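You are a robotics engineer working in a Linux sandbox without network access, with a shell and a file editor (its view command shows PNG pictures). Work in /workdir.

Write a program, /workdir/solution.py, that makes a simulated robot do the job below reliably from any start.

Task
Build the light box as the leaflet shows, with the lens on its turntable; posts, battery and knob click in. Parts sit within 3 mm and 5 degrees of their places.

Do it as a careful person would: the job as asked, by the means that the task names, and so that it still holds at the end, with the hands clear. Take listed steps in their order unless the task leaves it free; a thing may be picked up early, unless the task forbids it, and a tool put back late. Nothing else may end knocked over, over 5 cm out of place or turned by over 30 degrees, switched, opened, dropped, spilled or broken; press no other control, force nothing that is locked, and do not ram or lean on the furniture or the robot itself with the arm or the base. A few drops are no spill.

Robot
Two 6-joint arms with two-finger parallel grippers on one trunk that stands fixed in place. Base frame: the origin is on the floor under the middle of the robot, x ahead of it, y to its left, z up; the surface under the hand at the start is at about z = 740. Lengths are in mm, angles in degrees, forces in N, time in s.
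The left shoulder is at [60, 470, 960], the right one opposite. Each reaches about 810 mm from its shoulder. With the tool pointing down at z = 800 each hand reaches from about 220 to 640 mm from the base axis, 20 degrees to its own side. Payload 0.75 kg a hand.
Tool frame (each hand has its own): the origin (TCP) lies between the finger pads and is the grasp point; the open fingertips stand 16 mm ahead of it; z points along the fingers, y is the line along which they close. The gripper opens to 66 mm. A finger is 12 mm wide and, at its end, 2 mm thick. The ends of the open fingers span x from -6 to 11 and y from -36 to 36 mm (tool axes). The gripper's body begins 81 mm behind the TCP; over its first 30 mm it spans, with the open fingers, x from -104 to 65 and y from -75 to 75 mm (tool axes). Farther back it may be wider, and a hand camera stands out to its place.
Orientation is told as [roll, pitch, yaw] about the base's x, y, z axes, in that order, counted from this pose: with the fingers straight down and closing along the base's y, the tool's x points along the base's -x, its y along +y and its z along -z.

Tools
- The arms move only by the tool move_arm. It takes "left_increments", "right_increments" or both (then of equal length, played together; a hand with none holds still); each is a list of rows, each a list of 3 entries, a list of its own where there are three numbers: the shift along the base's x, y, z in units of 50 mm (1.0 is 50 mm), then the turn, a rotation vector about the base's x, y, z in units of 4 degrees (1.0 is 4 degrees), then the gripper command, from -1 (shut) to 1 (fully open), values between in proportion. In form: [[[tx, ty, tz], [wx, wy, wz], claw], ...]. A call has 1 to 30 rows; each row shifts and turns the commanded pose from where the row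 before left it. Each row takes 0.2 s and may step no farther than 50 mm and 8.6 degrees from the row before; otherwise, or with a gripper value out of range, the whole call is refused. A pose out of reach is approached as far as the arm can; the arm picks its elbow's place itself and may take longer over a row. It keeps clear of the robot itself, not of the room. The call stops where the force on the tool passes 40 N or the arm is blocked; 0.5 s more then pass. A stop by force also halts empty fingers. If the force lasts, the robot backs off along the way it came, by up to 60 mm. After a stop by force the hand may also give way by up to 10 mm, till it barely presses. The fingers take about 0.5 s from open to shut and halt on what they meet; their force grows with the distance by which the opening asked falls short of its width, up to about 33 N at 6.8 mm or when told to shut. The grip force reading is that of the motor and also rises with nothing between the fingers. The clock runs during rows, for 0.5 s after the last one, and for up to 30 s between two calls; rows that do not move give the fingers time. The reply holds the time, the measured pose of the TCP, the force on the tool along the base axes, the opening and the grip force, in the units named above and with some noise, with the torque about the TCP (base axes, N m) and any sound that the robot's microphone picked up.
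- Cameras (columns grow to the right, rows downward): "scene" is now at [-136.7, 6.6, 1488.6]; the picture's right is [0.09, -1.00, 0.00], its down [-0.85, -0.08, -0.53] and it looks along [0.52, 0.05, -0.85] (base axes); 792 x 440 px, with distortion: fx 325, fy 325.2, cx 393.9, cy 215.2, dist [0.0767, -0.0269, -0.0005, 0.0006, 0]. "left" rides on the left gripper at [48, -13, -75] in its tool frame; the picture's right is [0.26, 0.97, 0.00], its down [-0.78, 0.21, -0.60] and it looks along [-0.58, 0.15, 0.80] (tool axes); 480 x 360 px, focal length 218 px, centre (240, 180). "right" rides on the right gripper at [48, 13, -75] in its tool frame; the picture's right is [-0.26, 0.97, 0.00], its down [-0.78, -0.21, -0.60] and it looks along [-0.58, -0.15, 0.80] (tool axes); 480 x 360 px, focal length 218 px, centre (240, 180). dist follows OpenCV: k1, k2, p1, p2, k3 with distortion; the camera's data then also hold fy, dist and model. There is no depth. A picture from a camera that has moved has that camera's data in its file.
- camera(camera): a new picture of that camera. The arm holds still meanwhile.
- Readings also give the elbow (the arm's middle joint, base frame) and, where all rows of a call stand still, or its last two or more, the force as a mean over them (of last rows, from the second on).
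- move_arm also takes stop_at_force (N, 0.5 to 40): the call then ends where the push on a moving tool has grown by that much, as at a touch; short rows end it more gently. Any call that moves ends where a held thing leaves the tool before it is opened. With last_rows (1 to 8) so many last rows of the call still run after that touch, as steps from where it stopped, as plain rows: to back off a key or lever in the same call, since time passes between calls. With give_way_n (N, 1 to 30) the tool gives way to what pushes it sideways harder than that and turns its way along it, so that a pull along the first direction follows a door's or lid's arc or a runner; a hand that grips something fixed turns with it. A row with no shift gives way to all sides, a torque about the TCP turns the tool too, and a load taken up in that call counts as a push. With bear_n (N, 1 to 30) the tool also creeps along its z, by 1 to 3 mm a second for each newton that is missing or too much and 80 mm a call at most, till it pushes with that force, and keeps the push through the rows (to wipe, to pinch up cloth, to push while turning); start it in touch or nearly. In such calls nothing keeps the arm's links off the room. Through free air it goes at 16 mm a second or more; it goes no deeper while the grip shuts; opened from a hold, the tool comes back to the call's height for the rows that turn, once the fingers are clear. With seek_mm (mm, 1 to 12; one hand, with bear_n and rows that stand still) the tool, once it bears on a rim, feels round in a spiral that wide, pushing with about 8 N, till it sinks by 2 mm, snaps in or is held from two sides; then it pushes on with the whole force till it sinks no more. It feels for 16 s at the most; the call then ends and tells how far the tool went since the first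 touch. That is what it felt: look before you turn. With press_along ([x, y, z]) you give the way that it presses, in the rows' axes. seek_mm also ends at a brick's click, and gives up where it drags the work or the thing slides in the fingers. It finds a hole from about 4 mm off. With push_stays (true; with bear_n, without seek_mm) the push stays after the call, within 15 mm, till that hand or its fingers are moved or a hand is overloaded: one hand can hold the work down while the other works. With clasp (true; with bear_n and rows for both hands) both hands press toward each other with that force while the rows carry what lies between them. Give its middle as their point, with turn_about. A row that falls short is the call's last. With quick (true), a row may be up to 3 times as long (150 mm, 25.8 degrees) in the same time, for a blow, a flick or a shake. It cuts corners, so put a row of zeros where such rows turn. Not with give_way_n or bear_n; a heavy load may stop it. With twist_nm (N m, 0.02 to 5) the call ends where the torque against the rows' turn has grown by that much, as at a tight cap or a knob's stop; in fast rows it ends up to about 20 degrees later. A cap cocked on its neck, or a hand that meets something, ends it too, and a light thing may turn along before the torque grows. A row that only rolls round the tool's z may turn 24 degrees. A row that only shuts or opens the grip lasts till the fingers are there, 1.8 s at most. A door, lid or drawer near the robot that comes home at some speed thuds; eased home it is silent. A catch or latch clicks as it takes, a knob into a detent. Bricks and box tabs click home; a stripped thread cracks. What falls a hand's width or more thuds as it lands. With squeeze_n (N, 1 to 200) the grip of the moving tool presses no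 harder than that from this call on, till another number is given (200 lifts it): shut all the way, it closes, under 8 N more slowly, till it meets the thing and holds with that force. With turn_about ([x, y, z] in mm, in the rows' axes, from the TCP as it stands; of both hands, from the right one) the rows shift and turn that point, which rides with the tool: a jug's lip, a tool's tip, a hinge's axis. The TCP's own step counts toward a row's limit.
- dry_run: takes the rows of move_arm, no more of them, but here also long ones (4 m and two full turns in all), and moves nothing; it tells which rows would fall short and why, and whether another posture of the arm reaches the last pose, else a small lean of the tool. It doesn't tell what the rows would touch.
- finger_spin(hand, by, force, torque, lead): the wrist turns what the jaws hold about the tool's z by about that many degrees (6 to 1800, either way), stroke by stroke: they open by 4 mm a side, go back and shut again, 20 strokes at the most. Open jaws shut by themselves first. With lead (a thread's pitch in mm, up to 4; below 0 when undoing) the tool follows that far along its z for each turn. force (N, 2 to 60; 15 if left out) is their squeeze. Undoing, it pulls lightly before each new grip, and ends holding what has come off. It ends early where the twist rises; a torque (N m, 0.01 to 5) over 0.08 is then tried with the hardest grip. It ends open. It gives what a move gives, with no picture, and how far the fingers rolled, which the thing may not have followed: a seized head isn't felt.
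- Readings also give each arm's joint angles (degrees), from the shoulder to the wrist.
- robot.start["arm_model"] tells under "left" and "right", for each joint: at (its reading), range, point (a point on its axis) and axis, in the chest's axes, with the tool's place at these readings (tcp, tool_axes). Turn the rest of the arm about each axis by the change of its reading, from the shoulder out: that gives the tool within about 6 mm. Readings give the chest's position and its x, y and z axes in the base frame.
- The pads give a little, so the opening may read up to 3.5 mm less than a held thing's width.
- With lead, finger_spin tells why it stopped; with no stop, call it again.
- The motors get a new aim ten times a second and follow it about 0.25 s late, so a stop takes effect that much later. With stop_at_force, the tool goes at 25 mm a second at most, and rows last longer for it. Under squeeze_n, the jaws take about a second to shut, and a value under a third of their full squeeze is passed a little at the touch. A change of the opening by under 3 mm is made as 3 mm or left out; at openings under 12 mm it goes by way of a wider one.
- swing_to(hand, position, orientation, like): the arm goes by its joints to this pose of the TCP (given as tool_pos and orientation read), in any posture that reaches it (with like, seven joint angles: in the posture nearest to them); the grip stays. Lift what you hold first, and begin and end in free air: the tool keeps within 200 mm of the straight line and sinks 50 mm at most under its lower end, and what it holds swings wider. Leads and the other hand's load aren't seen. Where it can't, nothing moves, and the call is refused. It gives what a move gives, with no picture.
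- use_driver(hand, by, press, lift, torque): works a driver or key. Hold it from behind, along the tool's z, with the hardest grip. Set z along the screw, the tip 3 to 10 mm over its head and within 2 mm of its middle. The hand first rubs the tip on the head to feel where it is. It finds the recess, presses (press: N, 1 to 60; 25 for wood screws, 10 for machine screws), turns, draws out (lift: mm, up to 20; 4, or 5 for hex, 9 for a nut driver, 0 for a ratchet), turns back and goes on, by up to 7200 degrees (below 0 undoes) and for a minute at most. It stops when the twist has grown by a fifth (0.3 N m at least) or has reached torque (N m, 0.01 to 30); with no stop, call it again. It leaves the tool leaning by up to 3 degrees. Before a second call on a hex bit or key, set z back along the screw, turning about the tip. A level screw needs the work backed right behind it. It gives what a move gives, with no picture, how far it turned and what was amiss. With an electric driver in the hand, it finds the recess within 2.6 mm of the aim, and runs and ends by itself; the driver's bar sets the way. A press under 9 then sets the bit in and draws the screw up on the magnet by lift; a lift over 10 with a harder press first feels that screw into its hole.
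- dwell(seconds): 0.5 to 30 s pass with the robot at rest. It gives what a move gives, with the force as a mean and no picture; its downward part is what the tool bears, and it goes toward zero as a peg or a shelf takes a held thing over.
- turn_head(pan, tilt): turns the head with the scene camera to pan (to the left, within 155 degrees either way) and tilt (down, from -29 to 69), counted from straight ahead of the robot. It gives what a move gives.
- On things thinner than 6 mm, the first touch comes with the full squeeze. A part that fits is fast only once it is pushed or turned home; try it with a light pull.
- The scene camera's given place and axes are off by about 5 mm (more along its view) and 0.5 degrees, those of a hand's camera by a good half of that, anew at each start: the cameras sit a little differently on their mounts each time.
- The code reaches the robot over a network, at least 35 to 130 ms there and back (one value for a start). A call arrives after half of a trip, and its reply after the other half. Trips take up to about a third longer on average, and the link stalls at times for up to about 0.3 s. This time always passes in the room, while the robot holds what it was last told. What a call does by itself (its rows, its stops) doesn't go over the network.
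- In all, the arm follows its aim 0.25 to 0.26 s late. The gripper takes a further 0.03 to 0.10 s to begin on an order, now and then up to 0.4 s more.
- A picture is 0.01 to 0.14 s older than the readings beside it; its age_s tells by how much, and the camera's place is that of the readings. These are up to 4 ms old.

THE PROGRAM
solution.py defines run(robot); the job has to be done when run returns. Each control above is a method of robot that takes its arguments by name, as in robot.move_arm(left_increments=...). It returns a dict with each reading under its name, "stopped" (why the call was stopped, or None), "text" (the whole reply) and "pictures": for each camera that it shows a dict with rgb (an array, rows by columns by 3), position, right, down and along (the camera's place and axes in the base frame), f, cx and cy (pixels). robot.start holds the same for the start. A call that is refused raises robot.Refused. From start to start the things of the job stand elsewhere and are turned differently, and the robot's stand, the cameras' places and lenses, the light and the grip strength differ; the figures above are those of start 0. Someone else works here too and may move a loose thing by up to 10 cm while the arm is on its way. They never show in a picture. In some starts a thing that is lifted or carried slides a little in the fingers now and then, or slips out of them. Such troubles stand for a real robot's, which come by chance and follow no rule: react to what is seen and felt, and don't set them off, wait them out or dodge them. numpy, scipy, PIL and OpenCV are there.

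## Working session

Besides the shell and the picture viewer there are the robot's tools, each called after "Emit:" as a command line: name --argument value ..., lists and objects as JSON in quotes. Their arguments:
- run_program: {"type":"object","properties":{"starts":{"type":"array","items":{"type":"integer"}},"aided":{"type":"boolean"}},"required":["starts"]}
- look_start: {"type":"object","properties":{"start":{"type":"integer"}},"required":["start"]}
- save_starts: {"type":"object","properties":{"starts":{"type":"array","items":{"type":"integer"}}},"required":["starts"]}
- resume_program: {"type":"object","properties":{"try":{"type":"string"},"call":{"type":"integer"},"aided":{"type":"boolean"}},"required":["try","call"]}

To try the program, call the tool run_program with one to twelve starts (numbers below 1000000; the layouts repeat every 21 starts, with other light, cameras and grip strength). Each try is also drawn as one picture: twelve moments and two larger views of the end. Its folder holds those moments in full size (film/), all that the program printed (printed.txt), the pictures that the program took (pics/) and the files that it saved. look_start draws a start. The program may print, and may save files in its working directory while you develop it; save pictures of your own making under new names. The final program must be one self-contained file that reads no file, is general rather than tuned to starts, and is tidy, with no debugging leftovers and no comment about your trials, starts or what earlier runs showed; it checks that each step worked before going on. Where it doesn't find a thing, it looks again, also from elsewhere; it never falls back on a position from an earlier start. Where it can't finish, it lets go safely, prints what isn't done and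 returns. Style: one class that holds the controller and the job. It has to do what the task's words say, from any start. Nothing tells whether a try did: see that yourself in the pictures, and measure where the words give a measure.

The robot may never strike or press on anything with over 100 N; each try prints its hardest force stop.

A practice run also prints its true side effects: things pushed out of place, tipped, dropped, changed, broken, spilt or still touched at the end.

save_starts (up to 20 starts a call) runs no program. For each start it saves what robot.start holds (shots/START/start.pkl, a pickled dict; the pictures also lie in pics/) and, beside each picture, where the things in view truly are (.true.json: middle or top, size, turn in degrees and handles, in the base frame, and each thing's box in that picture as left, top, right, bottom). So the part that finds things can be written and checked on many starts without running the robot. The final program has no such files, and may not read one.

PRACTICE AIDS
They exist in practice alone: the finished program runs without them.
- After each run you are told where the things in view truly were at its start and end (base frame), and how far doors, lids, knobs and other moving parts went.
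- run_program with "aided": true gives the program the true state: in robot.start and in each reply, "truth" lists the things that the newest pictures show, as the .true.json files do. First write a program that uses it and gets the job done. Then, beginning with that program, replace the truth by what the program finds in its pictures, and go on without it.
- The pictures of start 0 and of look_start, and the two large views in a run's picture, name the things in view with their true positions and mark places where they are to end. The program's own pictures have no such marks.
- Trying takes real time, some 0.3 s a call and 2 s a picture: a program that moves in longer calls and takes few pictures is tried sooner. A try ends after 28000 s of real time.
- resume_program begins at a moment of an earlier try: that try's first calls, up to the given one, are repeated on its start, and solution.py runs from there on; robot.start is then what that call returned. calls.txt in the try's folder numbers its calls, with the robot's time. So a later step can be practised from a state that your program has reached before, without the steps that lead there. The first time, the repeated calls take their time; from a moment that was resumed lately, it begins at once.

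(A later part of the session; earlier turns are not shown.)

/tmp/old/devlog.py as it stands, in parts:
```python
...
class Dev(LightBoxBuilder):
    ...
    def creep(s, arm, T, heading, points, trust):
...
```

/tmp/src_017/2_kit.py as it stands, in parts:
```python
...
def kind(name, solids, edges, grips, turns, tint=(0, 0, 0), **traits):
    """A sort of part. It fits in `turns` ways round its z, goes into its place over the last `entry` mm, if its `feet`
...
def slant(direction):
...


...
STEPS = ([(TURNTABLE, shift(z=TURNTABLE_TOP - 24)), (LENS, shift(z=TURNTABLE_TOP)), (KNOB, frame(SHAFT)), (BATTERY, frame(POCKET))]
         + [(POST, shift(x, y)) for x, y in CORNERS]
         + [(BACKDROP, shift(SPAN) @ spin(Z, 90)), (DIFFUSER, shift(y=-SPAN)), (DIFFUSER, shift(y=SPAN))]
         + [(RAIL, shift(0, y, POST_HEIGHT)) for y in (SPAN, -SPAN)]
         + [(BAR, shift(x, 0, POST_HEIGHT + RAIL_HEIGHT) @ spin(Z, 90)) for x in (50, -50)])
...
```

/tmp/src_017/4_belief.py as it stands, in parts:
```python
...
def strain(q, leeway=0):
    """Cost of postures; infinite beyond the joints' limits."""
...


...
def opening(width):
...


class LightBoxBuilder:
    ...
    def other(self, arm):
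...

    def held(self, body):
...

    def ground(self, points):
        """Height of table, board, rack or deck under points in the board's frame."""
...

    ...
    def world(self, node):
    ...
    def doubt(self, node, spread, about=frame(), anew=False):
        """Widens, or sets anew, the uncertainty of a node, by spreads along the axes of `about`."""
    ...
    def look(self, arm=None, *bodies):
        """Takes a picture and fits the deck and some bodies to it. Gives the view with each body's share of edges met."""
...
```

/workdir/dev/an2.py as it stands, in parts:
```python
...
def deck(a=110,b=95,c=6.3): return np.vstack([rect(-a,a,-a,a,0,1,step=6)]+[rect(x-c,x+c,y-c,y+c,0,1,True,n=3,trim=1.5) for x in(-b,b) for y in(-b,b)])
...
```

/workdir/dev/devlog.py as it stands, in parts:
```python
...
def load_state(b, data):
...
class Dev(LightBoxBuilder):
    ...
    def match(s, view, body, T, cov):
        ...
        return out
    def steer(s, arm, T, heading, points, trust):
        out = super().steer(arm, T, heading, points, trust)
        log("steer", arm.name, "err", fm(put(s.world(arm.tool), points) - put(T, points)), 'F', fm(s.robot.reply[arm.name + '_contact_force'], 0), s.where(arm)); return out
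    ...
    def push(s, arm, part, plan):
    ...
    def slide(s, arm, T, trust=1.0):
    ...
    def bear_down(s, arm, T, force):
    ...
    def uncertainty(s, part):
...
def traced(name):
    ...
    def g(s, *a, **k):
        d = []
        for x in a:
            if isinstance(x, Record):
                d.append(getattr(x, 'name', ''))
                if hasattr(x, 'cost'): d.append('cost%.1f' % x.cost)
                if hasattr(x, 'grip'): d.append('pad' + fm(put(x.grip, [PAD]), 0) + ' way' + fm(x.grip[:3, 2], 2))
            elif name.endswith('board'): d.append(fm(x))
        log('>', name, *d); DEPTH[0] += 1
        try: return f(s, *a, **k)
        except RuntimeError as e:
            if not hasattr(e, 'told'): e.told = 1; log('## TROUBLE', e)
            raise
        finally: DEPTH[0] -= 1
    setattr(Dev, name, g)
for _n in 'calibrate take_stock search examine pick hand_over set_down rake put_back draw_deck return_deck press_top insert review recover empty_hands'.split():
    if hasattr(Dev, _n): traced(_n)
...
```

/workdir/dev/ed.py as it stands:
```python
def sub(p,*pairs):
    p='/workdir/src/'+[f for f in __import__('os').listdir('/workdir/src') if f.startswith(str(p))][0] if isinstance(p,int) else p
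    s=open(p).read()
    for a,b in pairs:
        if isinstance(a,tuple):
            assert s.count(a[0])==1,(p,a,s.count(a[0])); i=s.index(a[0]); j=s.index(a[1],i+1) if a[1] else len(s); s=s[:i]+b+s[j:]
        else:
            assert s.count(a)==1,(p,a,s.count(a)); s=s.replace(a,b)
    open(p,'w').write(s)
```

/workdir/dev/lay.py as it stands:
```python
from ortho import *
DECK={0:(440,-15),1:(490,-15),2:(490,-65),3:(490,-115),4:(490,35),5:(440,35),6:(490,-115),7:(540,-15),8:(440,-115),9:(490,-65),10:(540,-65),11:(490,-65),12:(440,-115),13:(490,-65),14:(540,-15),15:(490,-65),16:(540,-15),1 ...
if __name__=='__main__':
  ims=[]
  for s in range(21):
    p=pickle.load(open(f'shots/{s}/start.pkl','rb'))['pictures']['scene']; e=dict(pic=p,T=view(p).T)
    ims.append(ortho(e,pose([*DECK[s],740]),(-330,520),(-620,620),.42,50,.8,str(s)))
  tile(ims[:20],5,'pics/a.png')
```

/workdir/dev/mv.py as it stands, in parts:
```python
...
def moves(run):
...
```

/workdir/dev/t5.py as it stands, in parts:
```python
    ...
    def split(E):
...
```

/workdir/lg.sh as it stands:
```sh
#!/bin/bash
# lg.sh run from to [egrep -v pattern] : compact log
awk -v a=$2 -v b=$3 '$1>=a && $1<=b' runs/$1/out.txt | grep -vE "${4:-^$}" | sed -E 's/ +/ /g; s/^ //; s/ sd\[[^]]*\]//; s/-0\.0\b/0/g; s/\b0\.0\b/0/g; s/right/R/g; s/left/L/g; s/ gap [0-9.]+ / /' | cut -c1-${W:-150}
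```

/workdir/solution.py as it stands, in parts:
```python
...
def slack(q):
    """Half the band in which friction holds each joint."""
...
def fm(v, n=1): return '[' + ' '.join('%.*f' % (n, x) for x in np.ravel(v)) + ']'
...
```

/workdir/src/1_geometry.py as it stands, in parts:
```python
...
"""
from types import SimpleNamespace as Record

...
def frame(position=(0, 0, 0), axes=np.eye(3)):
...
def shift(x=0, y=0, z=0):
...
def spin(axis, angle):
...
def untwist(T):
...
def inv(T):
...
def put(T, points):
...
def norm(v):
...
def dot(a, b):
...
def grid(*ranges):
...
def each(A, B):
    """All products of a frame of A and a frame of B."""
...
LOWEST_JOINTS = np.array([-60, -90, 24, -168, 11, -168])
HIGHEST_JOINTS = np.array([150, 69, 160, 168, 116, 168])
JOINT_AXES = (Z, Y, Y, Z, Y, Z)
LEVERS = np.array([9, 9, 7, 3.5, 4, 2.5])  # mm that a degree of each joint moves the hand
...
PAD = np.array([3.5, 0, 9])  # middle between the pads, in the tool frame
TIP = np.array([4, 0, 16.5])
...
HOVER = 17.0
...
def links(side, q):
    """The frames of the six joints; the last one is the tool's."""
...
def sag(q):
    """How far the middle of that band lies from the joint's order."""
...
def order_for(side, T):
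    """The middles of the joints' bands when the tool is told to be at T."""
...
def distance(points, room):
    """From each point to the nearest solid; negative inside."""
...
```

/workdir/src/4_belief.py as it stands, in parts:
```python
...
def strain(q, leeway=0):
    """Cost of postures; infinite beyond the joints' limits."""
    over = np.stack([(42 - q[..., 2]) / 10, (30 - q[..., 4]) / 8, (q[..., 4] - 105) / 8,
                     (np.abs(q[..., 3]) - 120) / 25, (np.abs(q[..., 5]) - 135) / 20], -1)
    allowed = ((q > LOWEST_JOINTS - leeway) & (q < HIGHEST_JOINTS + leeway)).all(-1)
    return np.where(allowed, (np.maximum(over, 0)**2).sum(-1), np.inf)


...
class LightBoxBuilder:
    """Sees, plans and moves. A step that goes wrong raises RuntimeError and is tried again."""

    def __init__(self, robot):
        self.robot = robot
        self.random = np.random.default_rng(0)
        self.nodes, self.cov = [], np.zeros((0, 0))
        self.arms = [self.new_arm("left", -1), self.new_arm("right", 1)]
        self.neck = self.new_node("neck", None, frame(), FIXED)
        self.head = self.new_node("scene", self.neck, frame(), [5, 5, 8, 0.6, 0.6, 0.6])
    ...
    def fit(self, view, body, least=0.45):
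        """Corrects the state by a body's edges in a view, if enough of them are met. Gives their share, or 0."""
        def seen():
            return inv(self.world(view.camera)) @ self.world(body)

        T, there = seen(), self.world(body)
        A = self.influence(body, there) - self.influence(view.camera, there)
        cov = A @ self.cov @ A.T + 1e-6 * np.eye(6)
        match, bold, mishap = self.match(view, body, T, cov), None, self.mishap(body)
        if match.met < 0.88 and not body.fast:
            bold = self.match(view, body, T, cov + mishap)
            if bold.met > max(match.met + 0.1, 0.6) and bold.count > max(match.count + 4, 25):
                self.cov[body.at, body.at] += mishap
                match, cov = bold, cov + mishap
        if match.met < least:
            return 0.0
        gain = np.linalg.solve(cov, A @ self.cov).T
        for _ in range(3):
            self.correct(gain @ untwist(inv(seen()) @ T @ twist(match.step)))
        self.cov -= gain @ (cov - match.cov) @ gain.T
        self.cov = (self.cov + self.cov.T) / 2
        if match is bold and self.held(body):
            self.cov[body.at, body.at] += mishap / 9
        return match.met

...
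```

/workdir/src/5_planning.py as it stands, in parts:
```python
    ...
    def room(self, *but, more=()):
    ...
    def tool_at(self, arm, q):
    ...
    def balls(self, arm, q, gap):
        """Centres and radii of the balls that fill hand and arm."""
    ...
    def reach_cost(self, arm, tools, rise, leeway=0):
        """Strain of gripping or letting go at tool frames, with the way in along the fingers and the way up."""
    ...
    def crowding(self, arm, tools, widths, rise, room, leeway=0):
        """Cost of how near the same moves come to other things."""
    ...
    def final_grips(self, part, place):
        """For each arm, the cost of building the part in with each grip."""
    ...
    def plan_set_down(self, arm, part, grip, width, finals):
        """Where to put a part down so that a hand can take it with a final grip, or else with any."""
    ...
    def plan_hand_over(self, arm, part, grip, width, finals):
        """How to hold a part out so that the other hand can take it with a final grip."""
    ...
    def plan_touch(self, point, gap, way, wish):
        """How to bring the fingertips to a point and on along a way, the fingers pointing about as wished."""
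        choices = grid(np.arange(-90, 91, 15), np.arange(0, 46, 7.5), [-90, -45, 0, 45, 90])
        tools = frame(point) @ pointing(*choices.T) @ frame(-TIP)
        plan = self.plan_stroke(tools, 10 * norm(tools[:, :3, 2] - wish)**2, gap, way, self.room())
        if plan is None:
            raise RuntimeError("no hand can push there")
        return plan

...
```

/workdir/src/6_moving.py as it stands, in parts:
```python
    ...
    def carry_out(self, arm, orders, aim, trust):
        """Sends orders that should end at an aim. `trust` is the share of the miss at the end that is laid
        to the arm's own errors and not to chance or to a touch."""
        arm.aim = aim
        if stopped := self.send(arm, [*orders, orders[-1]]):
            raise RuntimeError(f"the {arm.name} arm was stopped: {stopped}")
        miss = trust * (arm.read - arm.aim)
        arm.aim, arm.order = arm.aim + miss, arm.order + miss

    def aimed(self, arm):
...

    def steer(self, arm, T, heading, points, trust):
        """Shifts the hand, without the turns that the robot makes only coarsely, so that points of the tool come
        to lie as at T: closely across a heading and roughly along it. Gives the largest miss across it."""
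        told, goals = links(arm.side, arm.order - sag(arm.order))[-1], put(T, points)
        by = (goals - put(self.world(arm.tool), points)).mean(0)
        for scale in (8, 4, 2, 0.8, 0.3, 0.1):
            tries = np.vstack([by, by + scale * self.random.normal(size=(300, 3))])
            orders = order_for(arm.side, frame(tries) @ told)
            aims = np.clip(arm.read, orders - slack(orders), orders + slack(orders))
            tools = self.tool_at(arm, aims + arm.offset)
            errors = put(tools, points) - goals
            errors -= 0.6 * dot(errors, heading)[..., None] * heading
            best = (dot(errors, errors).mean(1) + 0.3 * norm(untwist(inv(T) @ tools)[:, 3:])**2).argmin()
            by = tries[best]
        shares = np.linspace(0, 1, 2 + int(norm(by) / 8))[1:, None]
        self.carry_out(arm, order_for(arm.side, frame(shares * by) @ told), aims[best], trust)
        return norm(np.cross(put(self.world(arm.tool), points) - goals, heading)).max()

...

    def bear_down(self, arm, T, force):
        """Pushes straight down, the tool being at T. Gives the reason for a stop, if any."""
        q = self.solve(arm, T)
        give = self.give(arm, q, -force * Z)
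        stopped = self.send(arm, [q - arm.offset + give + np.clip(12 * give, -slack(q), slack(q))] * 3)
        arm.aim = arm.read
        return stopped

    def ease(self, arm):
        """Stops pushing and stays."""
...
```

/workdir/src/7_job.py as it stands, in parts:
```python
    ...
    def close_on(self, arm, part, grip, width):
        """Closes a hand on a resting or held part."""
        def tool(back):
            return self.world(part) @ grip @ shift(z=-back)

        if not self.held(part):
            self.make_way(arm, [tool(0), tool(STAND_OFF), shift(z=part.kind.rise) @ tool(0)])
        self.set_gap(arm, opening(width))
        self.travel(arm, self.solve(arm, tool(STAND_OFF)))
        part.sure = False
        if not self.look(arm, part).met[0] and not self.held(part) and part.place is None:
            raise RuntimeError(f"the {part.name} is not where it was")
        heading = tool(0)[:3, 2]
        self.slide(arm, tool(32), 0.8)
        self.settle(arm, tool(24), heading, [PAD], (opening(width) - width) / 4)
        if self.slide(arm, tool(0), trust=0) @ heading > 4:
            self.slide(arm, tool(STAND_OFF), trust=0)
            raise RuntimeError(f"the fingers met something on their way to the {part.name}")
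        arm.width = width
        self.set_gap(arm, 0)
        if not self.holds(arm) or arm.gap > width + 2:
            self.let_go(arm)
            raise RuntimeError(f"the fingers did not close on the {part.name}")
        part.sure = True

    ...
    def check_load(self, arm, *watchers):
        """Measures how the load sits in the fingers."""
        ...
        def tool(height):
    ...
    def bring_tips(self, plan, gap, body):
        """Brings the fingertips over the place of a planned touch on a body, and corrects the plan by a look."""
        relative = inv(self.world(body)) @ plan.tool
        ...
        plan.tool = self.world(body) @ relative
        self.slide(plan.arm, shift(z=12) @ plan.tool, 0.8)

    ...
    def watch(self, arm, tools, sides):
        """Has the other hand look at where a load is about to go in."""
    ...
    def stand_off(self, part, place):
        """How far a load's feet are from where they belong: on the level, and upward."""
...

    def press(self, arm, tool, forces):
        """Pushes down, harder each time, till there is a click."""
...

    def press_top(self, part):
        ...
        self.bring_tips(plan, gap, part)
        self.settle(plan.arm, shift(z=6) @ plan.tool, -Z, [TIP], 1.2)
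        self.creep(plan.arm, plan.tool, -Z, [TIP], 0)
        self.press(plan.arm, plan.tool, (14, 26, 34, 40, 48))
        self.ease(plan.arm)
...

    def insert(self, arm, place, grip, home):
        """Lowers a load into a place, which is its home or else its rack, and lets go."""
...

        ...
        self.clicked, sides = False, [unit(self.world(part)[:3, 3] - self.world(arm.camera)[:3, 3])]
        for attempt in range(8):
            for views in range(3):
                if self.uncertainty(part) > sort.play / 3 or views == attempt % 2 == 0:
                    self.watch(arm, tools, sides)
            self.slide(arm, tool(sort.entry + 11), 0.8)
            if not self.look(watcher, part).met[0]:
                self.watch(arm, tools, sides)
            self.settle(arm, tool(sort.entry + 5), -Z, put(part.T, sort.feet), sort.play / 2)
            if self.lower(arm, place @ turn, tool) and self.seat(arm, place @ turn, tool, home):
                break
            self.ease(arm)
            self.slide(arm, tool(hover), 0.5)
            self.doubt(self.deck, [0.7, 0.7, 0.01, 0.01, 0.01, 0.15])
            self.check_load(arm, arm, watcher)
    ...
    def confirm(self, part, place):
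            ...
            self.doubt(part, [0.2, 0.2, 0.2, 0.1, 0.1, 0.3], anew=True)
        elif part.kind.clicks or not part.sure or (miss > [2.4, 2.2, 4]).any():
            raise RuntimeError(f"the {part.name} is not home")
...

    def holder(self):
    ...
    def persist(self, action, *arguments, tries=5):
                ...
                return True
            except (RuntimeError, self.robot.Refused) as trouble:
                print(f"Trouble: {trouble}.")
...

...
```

```bash
cd /workdir; grep -E " D[0-9]+ t" runs/022_start0/out.txt | sed -E 's/-0\.0/0.0/g; s/ +/ /g' | cut -c1-260
```

```text
 9 16 D651 t21 [-1.0 -2.4 -2.4 -0.9 -2.0 -2.6] [1.0 -0.3 3.5][-0.4 0.1 -0.2] [-0.1 0.4 -1.1][-0.3 0.2 -0.2] [0.0 0.6 1.6][-0.4 0.2 -0.1] [0.1 0.2 -0.6][-0.4 0.0 -0.1] [0.1 0.3 1.6][-0.4 0.2 -0.1]
 16 24 D554 t11 [1.3 -2.2 -0.2 1.3 -2.1 -0.2] [0.1 -0.3 0.0][0.0 0.3 -0.1] [0.5 -0.3 -0.9][0.0 0.2 -0.1] [0.1 0.5 0.1][0.1 0.2 0.0] [-0.1 0.5 -0.6][0.1 -0.1 0.0] [0.9 0.8 0.6][0.1 -0.1 0.0]
 23 34 D622 t18 [0.9 2.4 -0.3 0.7 2.4 0.9] [-0.1 0.3 0.2][0.4 0.3 0.4] [-0.5 0.5 -1.4][0.4 0.3 0.4] [-0.3 0.6 -0.1][0.4 0.3 0.3] [-0.8 0.3 -1.8][0.4 0.2 0.3] [0.1 0.3 -0.7][0.4 0.0 0.3]
 30 42 D527 t9 [-1.1 -2.0 -0.4 -1.1 -2.1 -1.0] [1.5 1.7 0.4][-0.1 0.4 -0.1] [-0.2 0.6 -0.4][0.1 0.5 -0.1] [0.3 0.4 -0.2][0.0 0.3 -0.1] [-0.9 -0.2 -0.3][0.0 0.1 -0.1] [-0.1 -0.3 -0.1][0.0 0.0 -0.1]
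 37 51 D610 t20 [-0.3 -2.0 0.3 -0.6 -1.8 -0.1] [-0.7 -0.8 -1.2][0.0 0.3 -0.1] [0.7 -0.2 1.0][-0.1 0.7 -0.2] [-0.8 -0.1 -1.0][-0.1 0.8 -0.2] [0.6 -0.3 0.2][-0.1 0.2 -0.1] [0.5 -0.2 0.9][0.0 0.3 -0.2]
 44 60 D592 t20 [-1.4 0.3 -1.9 -1.5 0.2 -1.5] [0.1 0.1 2.3][0.1 0.4 0.0] [-1.0 -0.1 -1.6][0.1 0.3 0.0] [-0.4 0.1 -1.1][0.2 0.1 0.1] [0.6 0.1 0.5][0.2 0.1 0.1] [0.8 -0.2 1.5][0.2 0.0 0.1]
 51 68 D563 t5 [1.2 1.7 -1.9 1.5 1.9 -0.9] [1.0 -0.1 1.6][0.3 0.2 -0.4] [-2.3 -0.2 -0.9][0.3 0.6 -0.4] [1.4 -0.1 2.6][0.3 0.5 -0.4] [-0.7 -0.2 -1.6][0.3 0.5 -0.4] [-0.7 -0.3 -1.5][0.3 0.8 -0.4]
 58 77 D631 t23 [-0.9 2.9 -3.2 -1.2 2.9 -2.0] [-0.1 0.5 1.5][0.6 0.7 0.2] [-0.1 0.2 -0.2][0.6 0.6 0.3] [0.0 0.2 0.0][0.6 0.5 0.2] [0.6 0.1 -0.2][0.5 0.3 0.2] [0.2 0.0 -0.4][0.6 0.4 0.2]
 65 86 D603 t22 [-1.3 1.6 -0.3 -1.5 1.8 -0.6] [-1.0 -0.1 -1.1][0.2 0.3 0.1] [1.8 0.0 1.2][0.2 0.4 0.1] [-0.6 0.1 -0.9][0.2 0.7 0.1] [-0.7 0.0 -0.8][0.2 0.3 0.1] [-0.6 -0.2 0.6][0.2 0.1 0.1]
 72 94 D634 t29 [0.5 3.2 -3.0 0.3 2.8 -2.4] [-1.2 -0.3 -0.4][0.1 0.5 0.3] [1.6 -0.3 2.6][0.2 0.5 0.2] [0.1 -0.2 -0.3][0.2 0.5 0.2] [-0.4 -0.2 -0.4][0.2 0.2 0.2] [0.2 -0.2 -1.3][0.2 0.2 0.2]
 79 103 D596 t20 [-0.7 0.0 -0.6 -0.5 0.3 -0.4] [0.0 0.1 0.7][-0.2 0.2 -0.1] [0.0 0.0 0.1][-0.2 0.2 -0.1] [0.8 -0.2 0.1][-0.3 0.1 0.0] [0.2 0.1 0.7][-0.2 0.1 0.1] [-0.3 0.0 0.4][-0.3 0.1 0.1]
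 86 111 D625 t29 [-1.8 -0.6 -1.0 -2.0 -0.2 -1.4] [0.0 -0.2 1.0][-0.1 0.5 0.2] [-0.4 -0.3 -1.1][-0.1 0.3 0.2] [-0.4 -0.5 -0.6][-0.2 0.3 0.1] [-0.2 -0.5 0.4][-0.2 0.2 0.1] [0.9 -0.3 0.5][-0.2 0.1 0.1]
 93 120 D586 t8 [0.6 3.7 -0.8 0.6 3.7 -0.4] [-2.0 0.1 0.0][0.3 0.3 0.3] [-0.5 0.0 -0.2][0.3 0.2 0.3] [-0.2 0.1 -0.4][0.3 0.2 0.3] [1.7 0.1 1.7][0.3 -0.1 0.3] [1.4 0.1 1.6][0.3 0.0 0.3]
 100 128 D599 t13 [2.9 1.6 0.5 2.7 1.5 0.3] [0.3 0.6 0.8][0.2 0.1 0.1] [0.2 -0.3 0.0][0.2 0.1 0.1] [1.0 0.0 1.1][0.3 0.1 0.0] [-1.1 0.1 -1.6][0.3 0.1 0.0] [-1.1 -0.2 0.1][0.2 0.4 0.1]
```

```bash
cd /workdir; cat > /tmp/a5.py <<'E'
import pickle,runpy,numpy as np
g=runpy.run_path('/workdir/solution.py'); globals().update({k:v for k,v in g.items() if not k.startswith('__')})
f=open('runs/022_start0/moves.pkl','rb'); M=[]
while 1:
    try: M.append(pickle.load(f))
    except EOFError: break
for n,t,side,(o0,r0),orders,r1,F,load,c1,c2 in M:
    if 43<=n<=93:
        do=orders[-1]-o0; dr=r1-r0
        print(n,'%.1f'%t,c2[:6],' | '.join('%5.2f %5.2f lag %5.2f>%5.2f'%(do[j],dr[j],(o0-r0)[j],(orders[-1]-r1)[j]) for j in (1,2,4)) if c2=='steer' else '', fm(slack(r1)[[1,2,4]],2) if c2!='steer' else '')
E
python3 /tmp/a5.py
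```

```text
43 58.6 steer  0.42  0.50 lag  0.99> 0.91 |  0.31  0.02 lag  0.38> 0.68 | -0.73 -0.51 lag -0.18>-0.40 
44 59.6 steer  0.43  0.31 lag  0.91> 1.03 |  0.46  0.50 lag  0.68> 0.65 | -0.89 -0.91 lag -0.40>-0.38 
45 62.1 follow  [1.01 0.47 0.26]
46 63.3 follow  [1.01 0.47 0.26]
47 64.3 steer -0.18  0.05 lag  1.01> 0.78 |  0.29 -0.10 lag  0.47> 0.86 | -0.11  0.15 lag -0.26>-0.52 
48 65.2 steer -0.02 -0.05 lag  0.82> 0.85 |  0.50  0.82 lag  0.59> 0.26 | -0.48 -0.36 lag -0.34>-0.46 
49 66.2 steer  0.88  0.62 lag  0.82> 1.08 | -1.97 -1.47 lag  0.41>-0.09 |  1.11  0.76 lag -0.32> 0.03 
50 67.4 steer -0.28  0.04 lag  1.04> 0.71 |  2.55  1.92 lag -0.35> 0.27 | -2.28 -1.96 lag  0.19>-0.12 
51 68.4 steer  0.78  0.67 lag  0.71> 0.83 | -0.24 -0.08 lag  0.27> 0.12 | -0.54 -0.29 lag -0.12>-0.37 
52 70.3 follow  [1.03 0.47 0.26]
53 71.5 follow  [1.03 0.47 0.26]
54 72.7 steer  0.82  0.65 lag  1.03> 1.20 | -2.48 -1.54 lag  0.47>-0.46 |  1.68  1.29 lag -0.26> 0.13 
55 73.7 steer -0.27  0.07 lag  1.09> 0.74 |  1.61  0.53 lag -0.47> 0.62 | -1.35 -0.70 lag  0.22>-0.43 
56 74.6 steer  0.09 -0.01 lag  0.79> 0.90 |  0.27  0.31 lag  0.51> 0.48 | -0.37 -0.40 lag -0.31>-0.28 
57 75.6 steer  0.33  0.27 lag  0.89> 0.95 |  0.90  0.80 lag  0.47> 0.58 | -1.24 -1.27 lag -0.27>-0.23 
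58 76.6 steer  0.37  0.42 lag  0.95> 0.90 |  0.51  0.42 lag  0.58> 0.66 | -0.88 -0.74 lag -0.23>-0.37 
59 79.3 follow  [0.98 0.47 0.26]
60 80.5 follow  [0.98 0.47 0.26]
61 81.5 steer  0.36  0.36 lag  0.98> 0.97 | -0.00  0.05 lag  0.47> 0.42 | -0.35 -0.31 lag -0.26>-0.30 
62 82.4 steer  0.61  0.60 lag  0.98> 0.99 | -2.04 -1.26 lag  0.45>-0.32 |  1.44  0.76 lag -0.27> 0.41 
63 83.4 steer -0.52  0.05 lag  0.99> 0.43 |  1.40  0.54 lag -0.43> 0.44 | -0.90 -0.28 lag  0.31>-0.31 
64 84.6 steer  0.47  0.01 lag  0.46> 0.93 |  1.23  1.32 lag  0.46> 0.36 | -1.71 -1.73 lag -0.27>-0.25 
65 85.5 steer  0.42  0.17 lag  0.93> 1.18 |  0.55  0.70 lag  0.36> 0.21 | -0.97 -1.07 lag -0.25>-0.16 
66 87.7 follow  [1.00 0.47 0.26]
67 88.9 follow  [1.00 0.47 0.26]
68 89.9 steer -0.13  0.08 lag  1.00> 0.80 | -0.38 -0.13 lag  0.47> 0.21 |  0.52  0.35 lag -0.26>-0.09 
69 90.8 steer  0.79  0.57 lag  0.85> 1.08 | -1.64 -1.37 lag  0.13>-0.14 |  0.86  0.90 lag  0.15> 0.11 
70 91.8 steer -0.41 -0.02 lag  1.03> 0.64 |  1.69  0.92 lag -0.37> 0.40 | -1.29 -0.90 lag  0.22>-0.17 
71 93.2 steer  0.42  0.07 lag  0.63> 0.98 |  1.25  1.23 lag  0.45> 0.47 | -1.68 -1.60 lag -0.23>-0.32 
72 94.2 steer  0.44  0.63 lag  0.98> 0.80 |  0.41  0.26 lag  0.47> 0.62 | -0.85 -0.88 lag -0.32>-0.29 
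73 96.5 follow  [0.98 0.47 0.26]
74 97.7 follow  [0.98 0.47 0.26]
75 98.7 steer  0.28  0.23 lag  0.98> 1.03 |  0.01 -0.05 lag  0.47> 0.53 | -0.29 -0.18 lag -0.26>-0.37 
76 99.6 steer  0.13  0.14 lag  1.00> 0.99 |  0.17  0.18 lag  0.49> 0.48 | -0.30 -0.32 lag -0.29>-0.28 
77 100.6 steer  0.10  0.17 lag  0.98> 0.92 |  0.14  0.04 lag  0.47> 0.57 | -0.24 -0.31 lag -0.27>-0.20 
78 101.6 steer  0.29  0.24 lag  0.97> 1.02 |  0.71  0.66 lag  0.50> 0.54 | -1.00 -0.91 lag -0.24>-0.34 
79 102.6 steer  0.42  0.34 lag  1.02> 1.10 |  0.47  0.67 lag  0.54> 0.33 | -0.89 -1.01 lag -0.34>-0.21 
80 104.8 follow  [0.99 0.47 0.26]
81 105.9 follow  [0.99 0.47 0.26]
82 106.9 steer  0.90  0.79 lag  0.99> 1.10 | -2.34 -1.41 lag  0.47>-0.45 |  1.46  1.03 lag -0.26> 0.17 
83 107.9 steer -0.23  0.01 lag  1.03> 0.79 |  1.55  0.80 lag -0.47> 0.28 | -1.32 -1.01 lag  0.23>-0.08 
84 108.8 steer  0.13  0.05 lag  0.79> 0.87 |  0.21  0.11 lag  0.41> 0.51 | -0.34 -0.16 lag -0.21>-0.38 
85 109.8 steer  0.48  0.32 lag  0.91> 1.06 |  0.43  0.48 lag  0.48> 0.43 | -0.91 -0.90 lag -0.30>-0.30 
86 110.8 steer  0.46  0.58 lag  1.06> 0.94 |  0.40  0.20 lag  0.43> 0.64 | -0.86 -0.88 lag -0.30>-0.28 
87 113.5 follow  [1.04 0.47 0.26]
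88 114.7 follow  [1.03 0.47 0.26]
89 115.7 steer  0.21  0.28 lag  1.04> 0.97 | -0.67 -0.15 lag  0.47>-0.06 |  0.48  0.47 lag -0.26>-0.26 
90 116.7 steer  0.15  0.31 lag  1.02> 0.86 |  0.74 -0.21 lag -0.16> 0.80 | -0.90 -0.20 lag  0.07>-0.63 
91 117.6 steer  0.15  0.15 lag  0.98> 0.98 | -0.01  0.06 lag  0.57> 0.50 | -0.14 -0.21 lag -0.37>-0.30 
92 118.6 steer  0.30  0.24 lag  1.02> 1.08 |  0.57  0.38 lag  0.48> 0.67 | -0.87 -0.92 lag -0.27>-0.23 
93 119.6 steer  0.31  0.38 lag  1.08> 1.01 |  0.62  0.49 lag  0.67> 0.80 | -0.92 -0.76 lag -0.23>-0.38 
```

```bash
cd /workdir; grep -n "strain(" src/*.py | cut -c1-170; grep -n "creep\|stand_off" src/*.py dev/sim.py | cut -c1-150; python3 - <<'E'
import re
s=open('/workdir/runs/020_start0/calls.txt').read().split('\n')
print([l[:300] for l in s[6:8]])
E
cat dev/dv.py
```

```text
src/4_belief.py:9:def strain(q, leeway=0):
src/5_planning.py:87:        return vias[np.isfinite(strain(vias))]
src/5_planning.py:92:        return np.where(np.abs(q - q[0]).max((0, -1)) < 50, strain(q, leeway).max(0), np.inf)
src/5_planning.py:301:        best, cost = cheapest(costs + strain(q).max(0), crowded, 96, 60)
src/5_planning.py:361:        costs = 0.3 * strain(q) + 3 * np.log(choices[:, 0]) + ((choices[:, 2] - 45) / 35)**2
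src/6_moving.py:66:        if not np.isfinite(strain(q, 4)).all() or np.abs(q[-1] - arm.aim).max() > 90:
src/7_job.py:376:    def stand_off(self, part, place):
src/7_job.py:385:            before = self.stand_off(part, place)[1]
src/7_job.py:392:                self.creep(arm, tool(goal), -Z, put(part.T, sort.feet), 0)
src/7_job.py:396:            gone = before - self.stand_off(part, place)[1]
src/7_job.py:407:        elif self.stand_off(part, place)[1] < 4:
src/7_job.py:408:            self.creep(arm, tool(-1.5), -Z, put(part.T, sort.feet), 0)
src/7_job.py:413:        aside, above = self.stand_off(part, place)
src/7_job.py:430:        self.creep(plan.arm, plan.tool, -Z, [TIP], 0)
['7 15.2 s move_arm', '8 16.1 s move_arm']
# offline: source + dev logger in this namespace
import sys,glob,pickle,json,time,numpy as np
sys.path.insert(0,'/workdir/dev')
exec(compile(''.join(open(f).read() for f in sorted(glob.glob('/workdir/src/*.py')))+open('/workdir/dev/devlog.py').read(),'all','exec'))
from lay import DECK
def picture(run,n):
    ns=sorted(int(f.split('/')[-1][:-4]) for f in glob.glob(f'/workdir/runs/{run}/st/[0-9]*.pkl')); fs=sorted(glob.glob(f'/workdir/runs/{run}/pics/*.png'),key=lambda f:int(f.split('/')[-1].split('_')[0]))
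    f=fs[ns.index(n)-len(ns)]; d=json.load(open(f[:-4]+'.json')); d['rgb']=cv2.imread(f)[...,::-1]; return f.split('_')[-1][:-4],d
def replay(run,n):
    """belief just after picture n was taken, and the view"""
    c,d=picture(run,n); st=pickle.load(open('/workdir/shots/0/start.pkl','rb'))
    b=Dev(Record(start=st,camera=lambda camera:dict(pictures={c:d}),n=n,truth=None))
    load_state(b,open(f'/workdir/runs/{run}/st/{n:03d}.pkl','rb').read())
    return b,b.take_picture({a.name:a for a in b.arms}.get(c))
```

```bash
cd /workdir/dev; python3 - <<'E'
from ed import sub
sub(1,("np.array([150, 69, 160","np.array([150, 68.6, 160"),("JOINT_AXES = (","SPARE = np.array([1, 0.3, 1, 1, 1, 1])  # share of a leeway by which each joint may pass these limits\nJOINT_AXES = ("))
sub(4,("def strain(q, leeway=0):","def strain(arm, q, leeway=0):"),
('''    over = np.stack([(42''','''    q = q - arm.offset
    over = np.stack([(42'''),
("(q > LOWEST_JOINTS - leeway) & (q < HIGHEST_JOINTS + leeway)","(q > LOWEST_JOINTS - leeway * SPARE) & (q < HIGHEST_JOINTS + leeway * SPARE)"),
("        if match.met < 0.88 and not body.fast:","        if match.met < (0.66 if self.held(body) else 0.88) and not body.fast:"))
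sub(5,("strain(vias)","strain(arm, vias)"),("strain(q, leeway).max(0)","strain(arm, q, leeway).max(0)"),("costs + strain(q).max(0)","costs + strain(arm, q).max(0)"),("0.3 * strain(q)","0.3 * strain(arm, q)"))
sub(6,("strain(q, 4)","strain(arm, q, 4)"),
(("    def steer(self","    def bear_down(self"),'''    def steer(self, arm, T, heading, points, trust=0.0):
        """Shifts the hand, without the turns that the robot makes only coarsely, so that points of the tool come
        to lie as at T: closely across a heading and roughly along it. Gives by how much each point fell short."""
        told, goals = links(arm.side, arm.order - sag(arm.order))[-1], put(T, points)
        by = (goals - put(self.world(arm.tool), points)).mean(0)
        for scale in (8, 4, 2, 0.8, 0.3, 0.1):
            tries = np.vstack([by, by + scale * self.random.normal(size=(300, 3))])
            orders = order_for(arm.side, frame(tries) @ told)
            aims = np.clip(arm.read, orders - slack(orders), orders + slack(orders))
            errors = put(self.tool_at(arm, aims + arm.offset), points) - goals
            errors -= 0.6 * dot(errors, heading)[..., None] * heading
            idle = np.abs(orders - aims - arm.order + arm.aim).sum(1)
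            beyond = np.maximum(orders - sag(orders) - HIGHEST_JOINTS - 4 * SPARE, 0).sum(1)
            best = (dot(errors, errors).mean(1) + 0.4 * idle + 1000 * beyond).argmin()
            by = tries[best]
        shares = np.linspace(0, 1, 2 + int(norm(by) / 10))[1:, None]
        self.carry_out(arm, order_for(arm.side, frame(shares * by) @ told), aims[best], trust)
        return goals - put(self.world(arm.tool), points)

    def settle(self, arm, T, heading, points, within):
        """Steers toward T in short steps along a heading, till points of the tool lie near enough to their lines."""
        for back in (6, 4, 2, 0):
            if norm(np.cross(self.steer(arm, frame(-back * heading) @ T, heading, points, 0.55), heading)).max() < within:
                return

'''))
sub(7,('''        self.slide(arm, tool(32), 0.8)
        self.settle(arm, tool(24), heading, [PAD], (opening(width) - width) / 4)
        if self.slide(arm, tool(0), trust=0) @ heading > 4:''','''        self.slide(arm, tool(34))
        self.settle(arm, tool(22), heading, [PAD], (opening(width) - width) / 4)
        if self.steer(arm, tool(0), heading, [PAD])[0] @ heading > 4:'''),
('''        if plan is None:
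            raise RuntimeError(f"no way to take the {part.name} as it must be held")''','''        plan = plan or self.plan_hand_over(arm, part, inv(part.T), arm.width, [part.kind.costs] * 2)
        if plan is None:
            raise RuntimeError(f"no way to take the {part.name} as it must be held")'''),
(("    def stand_off(self","    def press(self"),'''    def stand_off(self, part, place):
        """How far each foot of a load is from where it belongs, in the axes of its place."""
        return put(inv(self.deck.T @ place) @ self.world(part), part.kind.feet) - part.kind.feet

    def height(self, part, place):
        return self.stand_off(part, place)[:, 2].max()

    def line_up(self, arm, place, tool, watch):
        """Brings a hovering load square and close over its place."""
        part, sort = arm.load, arm.load.kind
        self.slide(arm, tool(sort.entry + 13))
        if not self.look(self.other(arm), part).met[0]:
            watch()
        for _ in range(3):
            if norm(np.ptp(self.stand_off(part, place)[:, :2], axis=0)) < 0.7 * sort.play:
                break
            self.slide(arm, tool(sort.entry + HOVER))
            self.slide(arm, tool(sort.entry + 13))
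        self.settle(arm, tool(sort.entry + 3), -Z, put(part.T, sort.feet), 0.6 * sort.play)

    def lower(self, arm, place, tool):
        """Takes a load down into its place, pushing where it sticks. Tells whether it got in."""
        part, sort, force = arm.load, arm.load.kind, 0
        for _ in range(24):
            before = self.height(part, place)
            if before < (4 if sort.clicks else 2):
                return True
            goal = max(before - np.clip(abs(sort.entry - 1.5 - before), 6, 40), -1)
            if force:
                self.bear_down(arm, tool(before), force)
            else:
                self.steer(arm, tool(goal), -Z, put(part.T, sort.feet))
            if len(sort.feet) > 1 and sort.entry - 8 < before < sort.entry + 3:
                self.check_load(arm, self.other(arm))
            gone = before - self.height(part, place)
            force = 0 if gone > (1.2 if force else 0.35 * (before - goal)) else force + 6
            if force > (12 if before < sort.entry - 6 else sort.shove):
                return before < np.clip(sort.entry - 6, 4, 25)
        return False

    def seat(self, arm, place, tool, home):
        """Gives a lowered load the last push. Tells whether it is safe to let go."""
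        part, sort = arm.load, arm.load.kind
        if sort.clicks and home:
            self.press(arm, tool(1), (14, 22, 29))
        elif self.height(part, place) < 4:
            self.steer(arm, tool(-2), -Z, put(part.T, sort.feet))
        if self.clicked:
            return True
        self.ease(arm)
        self.check_load(arm, self.other(arm))
        aside = np.abs(self.stand_off(part, place)[:, 1 if len(sort.feet) > 1 else slice(2)]).max()
        return aside < sort.play + 3 * (sort.entry > 0) and self.height(part, place) < max(sort.entry - 5, 3)

'''),
('''        self.settle(plan.arm, shift(z=6) @ plan.tool, -Z, [TIP], 1.2)
        self.creep(plan.arm, plan.tool, -Z, [TIP], 0)
''','''        self.settle(plan.arm, shift(z=3) @ plan.tool, -Z, [TIP], 1.2)
        self.steer(plan.arm, plan.tool, -Z, [TIP])
'''),
("        self.slide(plan.arm, shift(z=12) @ plan.tool, 0.8)","        self.slide(plan.arm, shift(z=13) @ plan.tool)"),
(("        for attempt in range(8):\n            for views","            self.doubt(self.deck, [0.7, 0.7, 0.01, 0.01, 0.01, 0.15])"),'''        for attempt in range(8):
            for views in range(3):
                if self.uncertainty(part) > sort.play / 3 or views == attempt % 2 == 0:
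                    self.watch(arm, tools, sides)
            self.line_up(arm, place @ turn, tool, lambda: self.watch(arm, tools, sides))
            with suppress(Stopped):
                if self.lower(arm, place @ turn, tool) and self.seat(arm, place @ turn, tool, home):
                    break
            self.ease(arm)
            self.slide(arm, shift(z=hover - 2 - self.stand_off(part, place @ turn)[:, 2].min()) @ self.aimed(arm))
'''),
("(miss > [2.4, 2.2, 4]).any()","(miss > [2.5, 2.9, 4]).any()"))
sub(6,('''raise RuntimeError(f"the {arm.name} arm was stopped: {stopped}")''','''raise InterruptedError(f"the {arm.name} arm was stopped: {stopped}")'''))
sub(7,("suppress(Stopped)","suppress(InterruptedError)"),("except (RuntimeError, self.robot.Refused)","except (RuntimeError, InterruptedError, self.robot.Refused)"))
sub(1,("from types import","from contextlib import suppress\nfrom types import"))
sub(4,("A step that goes wrong raises RuntimeError and is tried again.","A step that goes wrong raises an error and is tried again."))
sub('/workdir/dev/devlog.py',("def steer(s, arm, T, heading, points, trust):","def steer(s, arm, T, heading, points, trust=0.):"),("except RuntimeError as e:","except (RuntimeError, InterruptedError) as e:"),("'calibrate take_stock","'change_grip calibrate take_stock"))
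E
cat > /tmp/t70.py <<'E'
import sys; sys.path.insert(0,'/workdir/dev')
from dv import *
st=pickle.load(open('/workdir/shots/0/start.pkl','rb')); b=Dev(Record(start=st,n=0,truth=None))
load_state(b,open('/workdir/runs/017_start70/st/step02_245.pkl','rb').read())
arm=b.holder(); p=arm.load; print(arm.name,fm(inv(p.T)), slant(inv(p.T)[None,:3,2]))
f=b.final_grips(p,STEPS[2][1]); print([np.round(x[np.isfinite(x)],1) for x in f])
t=time.time(); x=b.plan_set_down(arm,p,inv(p.T),22,f); print(x and x.cost,time.time()-t)
E
OMP_NUM_THREADS=1 python3 /tmp/t70.py; cd ..; W=170 ./lg.sh 017_start70 232 245
```

```text
left [-0.6 0.7 0.4 -1.8 0.6 0.7 -0.4 1.5 -0.6 0.0 -0.8 19.0 0.0 0.0 0.0 1.0] [37.52]
[array([], dtype=float64), array([0.9, 1.1, 1.5, 1.9, 2.1, 2.5, 2.9, 3.4, 5.4, 4.3, 3.8, 3.4, 2.9, 2.4, 1.8, 1.3, 1.1])]
None 0.0184476375579834
232 417 gap L 36.0 -> 36.1
233 419 slide L [441.9 368.2 932.0] short [-0.4 -1.4 -4.5] F [0 0 -3] 
233 419 > examine knob
233 419 way L [0 57 55 37 52 -68] 2
235 423 gap L 66.0 -> 66.0
236 423 detect knob 0.67 [177.7 352.8 -11.0] yaw0
236 423 fit L knob n51 met0.92 chi8 [-5.1 6.7 -1.8 0.1 0.1 0] err[4.8 -2.7 -0.4] t0
236 423 fit L knob n51 met0.94 chi0 [0.4 -0.4 -0.3 0 0 0] err[5.2 -3.0 -0.5] t0
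236 423 > pick cost9.1 pad[-0 -0 12] way[0.43 -0.43 -0.79]
237 426 gap L 38.0 -> 38.0
237 426 way L [3 55 59 37 43 -65] 2
239 427 fit L knob n51 met0.92 chi3 [-0.3 0.3 -0.4 0 0 0] err[5.1 -2.8 -0.6] t0
240 429 slide L [704.4 351.8 795.7] short [-0.2 -1.7 1.8] F [-6 1 2] 
241 430 creep L err [0.1 -0.4 -0.7] F [-8 0 2] 
242 432 slide L [718.1 337.9 770.3] short [-0.1 0.2 1.6] F [-9 1 2] 
243 433 gap L 0 -> 20.3
244 434 slide L [718.1 338.0 795.1] short [-0.2 1.2 -1.2] F [10 -0 -4] feet[258.6 353.2 6.8]
245 434 fit L knob n26 met1.00 chi1 [0.4 0 1.0 0.1 0.2 0] err[4.6 -3.4 -0.3] t1
245 434 > recover
245 434 ===== 2 knob deck [497.7 -41.7 769.8 -0.1 -0.1 5.7]
245 434 > recover
245 434 ===== 2 knob deck [497.7 -41.7 769.8 -0.1 -0.1 5.7]
245 434 > recover
245 434 ===== 2 knob deck [497.7 -41.7 769.8 -0.1 -0.1 5.7]
245 434 > recover
245 434 ===== 2 knob deck [497.7 -41.7 769.8 -0.1 -0.1 5.7]
245 434 ## GAVE UP step
245 434 > empty_hands
245 434 > recover
245 434 > put_back
245 434 > set_down L
245 434 way L [5 61 48 34 46 -59] 2
```

```bash
cd /workdir; cat >> /tmp/t70.py <<'E'
print(fm(untwist(inv(b.board.T)@b.deck.T)))
sort=p.kind; room=b.room(p); grip=inv(p.T)
spots = put(inv(b.board.T) @ b.deck.T, grid([-72, -36, 0, 36, 72], [-72, -36, 0, 36, 72], [0]))[:, :2]
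poses=b.board.T@each(frame(np.c_[spots,b.ground(spots)]),spin(Z,np.arange(0,360,15)))
print(b.ground(spots))
print(np.round(distance(put(shift(z=14) @ poses, sort.balls[:, :3]), room).min(1)[::24]-sort.balls[0,3],1))
c=b.reach_cost(arm,poses@grip,30); print(np.isfinite(c).sum()); k=np.isfinite(c)
for lw in (0,2,5): print(np.isfinite(b.crowding(arm,poses[k]@grip,np.full(k.sum(),22),30,room,lw)).sum())
print(fm(put(grip,[PAD])), fm(put(grip,[TIP])))
E
OMP_NUM_THREADS=1 python3 /tmp/t70.py | tail -9
```

```text
None 0.02366805076599121
[-44.9 -21.2 0.3 -0.0 -0.0 6.3]
[0. 0. 0. 0. 0. 0. 0. 0. 0. 0. 0. 0. 0. 0. 0. 0. 0. 0. 0. 0. 0. 0. 0. 0. 0.]
[ 12.4  12.4  12.4  12.4  12.5  12.4  10.   -4.1  10.3  12.5  12.3  -5.1 -11.5  -4.7  12.4  12.3   8.8  -5.7   9.2  12.4  12.3  12.4  12.4  12.4  12.4]
139
0
62
71
[0.1 -0.4 9.7] [3.0 -3.4 3.5]
```

```bash
cd /workdir/dev; python3 - <<'E'
from ed import sub
sub(5,("np.full(len(open_), width), 30, room)","np.full(len(open_), width), 30, room, 3)"))
E
cd ..; grep -hE "battery" runs/017_start*/out.txt >/dev/null; for s in 63 65 66 69 70 72 73 75 79 80 82; do echo "== $s"; awk '/> examine battery/{c=5} c>0&&/(detect|fit [a-z]+) battery/{print; c--}' runs/017_start$s/out.txt | sed -E 's/ +/ /g; s/ sd\[[^]]*\]//; s/battery //; s/ chi[0-9]+//; s/-0\.0/0/g; s/ t90//' | awk '{$2="";print}' | cut -c1-95 | head -7; done
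```

```text
== 63
212  detect 0.90 [165.0 139.0 -7.0] yaw91
212  fit left n86 met0.88 [-1.1 1.3 2.9 2.2 2.8 0.6] err[0.0 1.3 -0.1]
212  fit left n86 met0.87 [0.0 0 0.0 0.0 0 0] err[0.0 1.4 -0.1]
228  fit right n108 met0.75 [-0.7 1.7 -0.2 0.0 0.0 0.0] err[0.1 0.6 -1.2]
234  detect 0.69 [160.2 123.9 -7.0] yaw106
234  fit right n108 met0.92 [-2.2 2.6 1.1 -1.3 1.8 -1.3] err[1.1 1.2 -3.2]
234  fit right n108 met0.91 [0.0 0.0 0 0 0 0] err[1.1 1.2 -3.3]
== 65
180  detect 0.79 [154.5 20.5 -7.0] yaw68
180  fit right n100 met0.59 [-2.7 -0.7 1.9 0 -4.8 0] err[-3.3 -0.8 0]
180  fit right n100 met0.59 [0 0 0.1 0.0 0.0 0] err[-3.3 -0.8 0]
194  fit left n108 met0.69 [2.5 0.9 0.5 0.0 -0.2 -0.1] err[-3.3 1.6 -0.5]
200  detect 0.71 [150.9 -8.0 -7.0] yaw106
200  fit left n102 met0.63 [-8.4 0.2 4.2 -0.1 1.6 -0.1] err[-1.5 2.1 -0.5]
200  fit left n102 met0.62 [-0.2 0.1 -0.1 -0.1 0.0 0] err[-1.4 1.9 -0.6]
== 66
== 69
116  detect 0.82 [66.0 149.5 -7.0] yaw167
116  fit right n108 met0.49 [2.7 0.3 3.0 0.0 1.6 0] err[-2.4 -1.4 -0.1]
116  fit right n108 met0.06 REJECT [0 0.1 0.0 0.0 -0.1 0.0] err[-2.4 -1.4 -0.1]
119  detect 0.86 [61.8 148.9 -7.0] yaw175
119  fit right n108 met0.44 REJECT [-7.1 -0.7 1.6 -0.1 8.9 -0.1] err[-2.3 0.1 0]
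127  detect 0.83 [67.5 151.0 -7.0] yaw76
127  fit right n108 met0.38 REJECT [-7.1 0.0 1.7 0.0 -0.3 -0.1] err[3.5 2.1 0]
== 70
255  detect 0.67 [163.5 -149.0 -7.0] yaw137
255  fit right n108 met0.43 REJECT [1.7 0.5 -0.6 -2.9 -1.3 -11.3] err[9.3 -5.7 -0.4]
257  detect 0.63 [142.5 -147.5 -7.0] yaw46
257  fit right n102 met0.63 [5.9 -0.8 -9.7 0.0 -1.3 0.0] err[-1.8 -6.8 0]
257  fit right n101 met0.55 [-0.1 0 0 0.0 0.0 0.0] err[-1.8 -6.9 0]
== 72
275  detect 0.84 [81.0 152.5 -7.0] yaw84
275  fit left n108 met0.72 [5.9 2.1 5.0 0.2 -5.3 -0.7] err[-1.7 1.0 -1.8]
275  fit left n108 met0.73 [0.0 0.0 0 0 0.0 0] err[-1.7 1.0 -1.8]
290  fit right n103 met0.73 [0.1 -0.1 0.2 -0.2 0 -0.1] err[-1.9 0.9 -1.7]
296  detect 0.24 [135.8 144.3 -7.0] yaw76
296  detect 0.77 [96.8 147.3 -7.0] yaw114
296  fit right n93 met0.40 REJECT [-2.6 8.9 4.8 10.5 -7.4 -1.6] err[-1.2 0.7 12.6]
== 73
221  detect 0.79 [175.5 -101.0 -7.0] yaw106
221  fit right n86 met0.78 [0.2 2.1 6.8 0.9 -0.5 -1.7] err[-0.2 -1.4 -1.8]
221  fit right n86 met0.78 [0 0 0.0 0 0.0 0.0] err[-0.2 -1.4 -1.8]
223  fit right n86 met0.70 [0.3 0.0 0.4 -0.3 0.1 0.6] err[-0.3 -1.3 -1.8]
229  fit right n67 met0.72 BOLD(0.48) [-0.7 0.0 -3.5 -1.1 1.2 2.3] err[2.0 -0.8 -2.1]
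== 75
122  detect 0.77 [190.5 -26.0 -7.0] yaw122
122  fit right n86 met0.84 [3.2 3.5 10.5 0.6 -2.9 2.1] err[1.1 0.2 -3.0]
122  fit right n86 met0.84 [0.0 0 0.0 0.0 0 0] err[1.0 0.2 -3.0]
124  fit right n86 met0.71 [0.0 -0.5 0.1 -0.1 -0.1 -0.1] err[1.0 0.3 -2.6]
130  fit right n67 met0.72 [0.5 -0.7 -1.2 -0.9 0.0 -0.5] err[1.9 1.0 -2.3]
== 79
299  detect 0.74 [159.0 -126.5 -7.0] yaw84
299  fit right n87 met0.31 REJECT [6.2 0.2 3.4 0.0 5.7 0] err[2.1 -9.7 -0.7]
302  detect 0.88 [159.0 -119.0 -7.0] yaw84
302  fit right n86 met0.35 REJECT [-1.1 0 0.1 0 -1.1 -0.1] err[2.0 -2.1 -0.7]
304  detect 0.69 [150.0 -111.5 -7.0] yaw175
338  detect 0.77 [134.9 -124.3 -7.0] yaw61
338  fit left n108 met0.53 [4.3 0.0 -1.0 -0.1 4.0 0] err[4.3 1.5 -0.8]
== 80
171  detect 0.81 [157.5 -114.5 -7.0] yaw99
171  fit right n105 met0.68 [5.3 0.7 4.7 0.1 -2.4 -0.1] err[-2.1 0.3 -0.3]
171  fit right n105 met0.69 [0.1 0.2 0.1 0.1 -0.1 0.1] err[-2.0 0.3 -0.4]
173  fit right n86 met0.60 [0.3 0.1 0.7 0.1 0 0] err[-1.4 0.2 -0.8]
179  fit right n71 met0.64 [-0.3 -2.4 0.3 -4.4 0.0 -0.4] err[-0.5 0.5 -0.6]
== 82
223  detect 0.72 [160.5 -141.5 -7.0] yaw61
223  fit right n108 met0.83 [-1.1 3.8 -5.0 1.7 -4.3 0.1] err[0.8 -0.6 -2.8]
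223  fit right n108 met0.82 [0.0 0.0 0 0.0 0.0 0] err[0.8 -0.6 -2.8]
237  fit left n108 met0.70 [0 0.5 -0.3 0.0 0.1 0.1] err[0.9 -0.8 -3.0]
243  detect 0.58 [131.3 -125.6 -7.0] yaw137
243  fit left n108 met0.35 REJECT [-2.7 -0.4 4.7 0.0 -21.1 0.1] err[-13.4 12.4 -0.1]
246  detect 0.70 [140.3 -140.6 -7.0] yaw68
```

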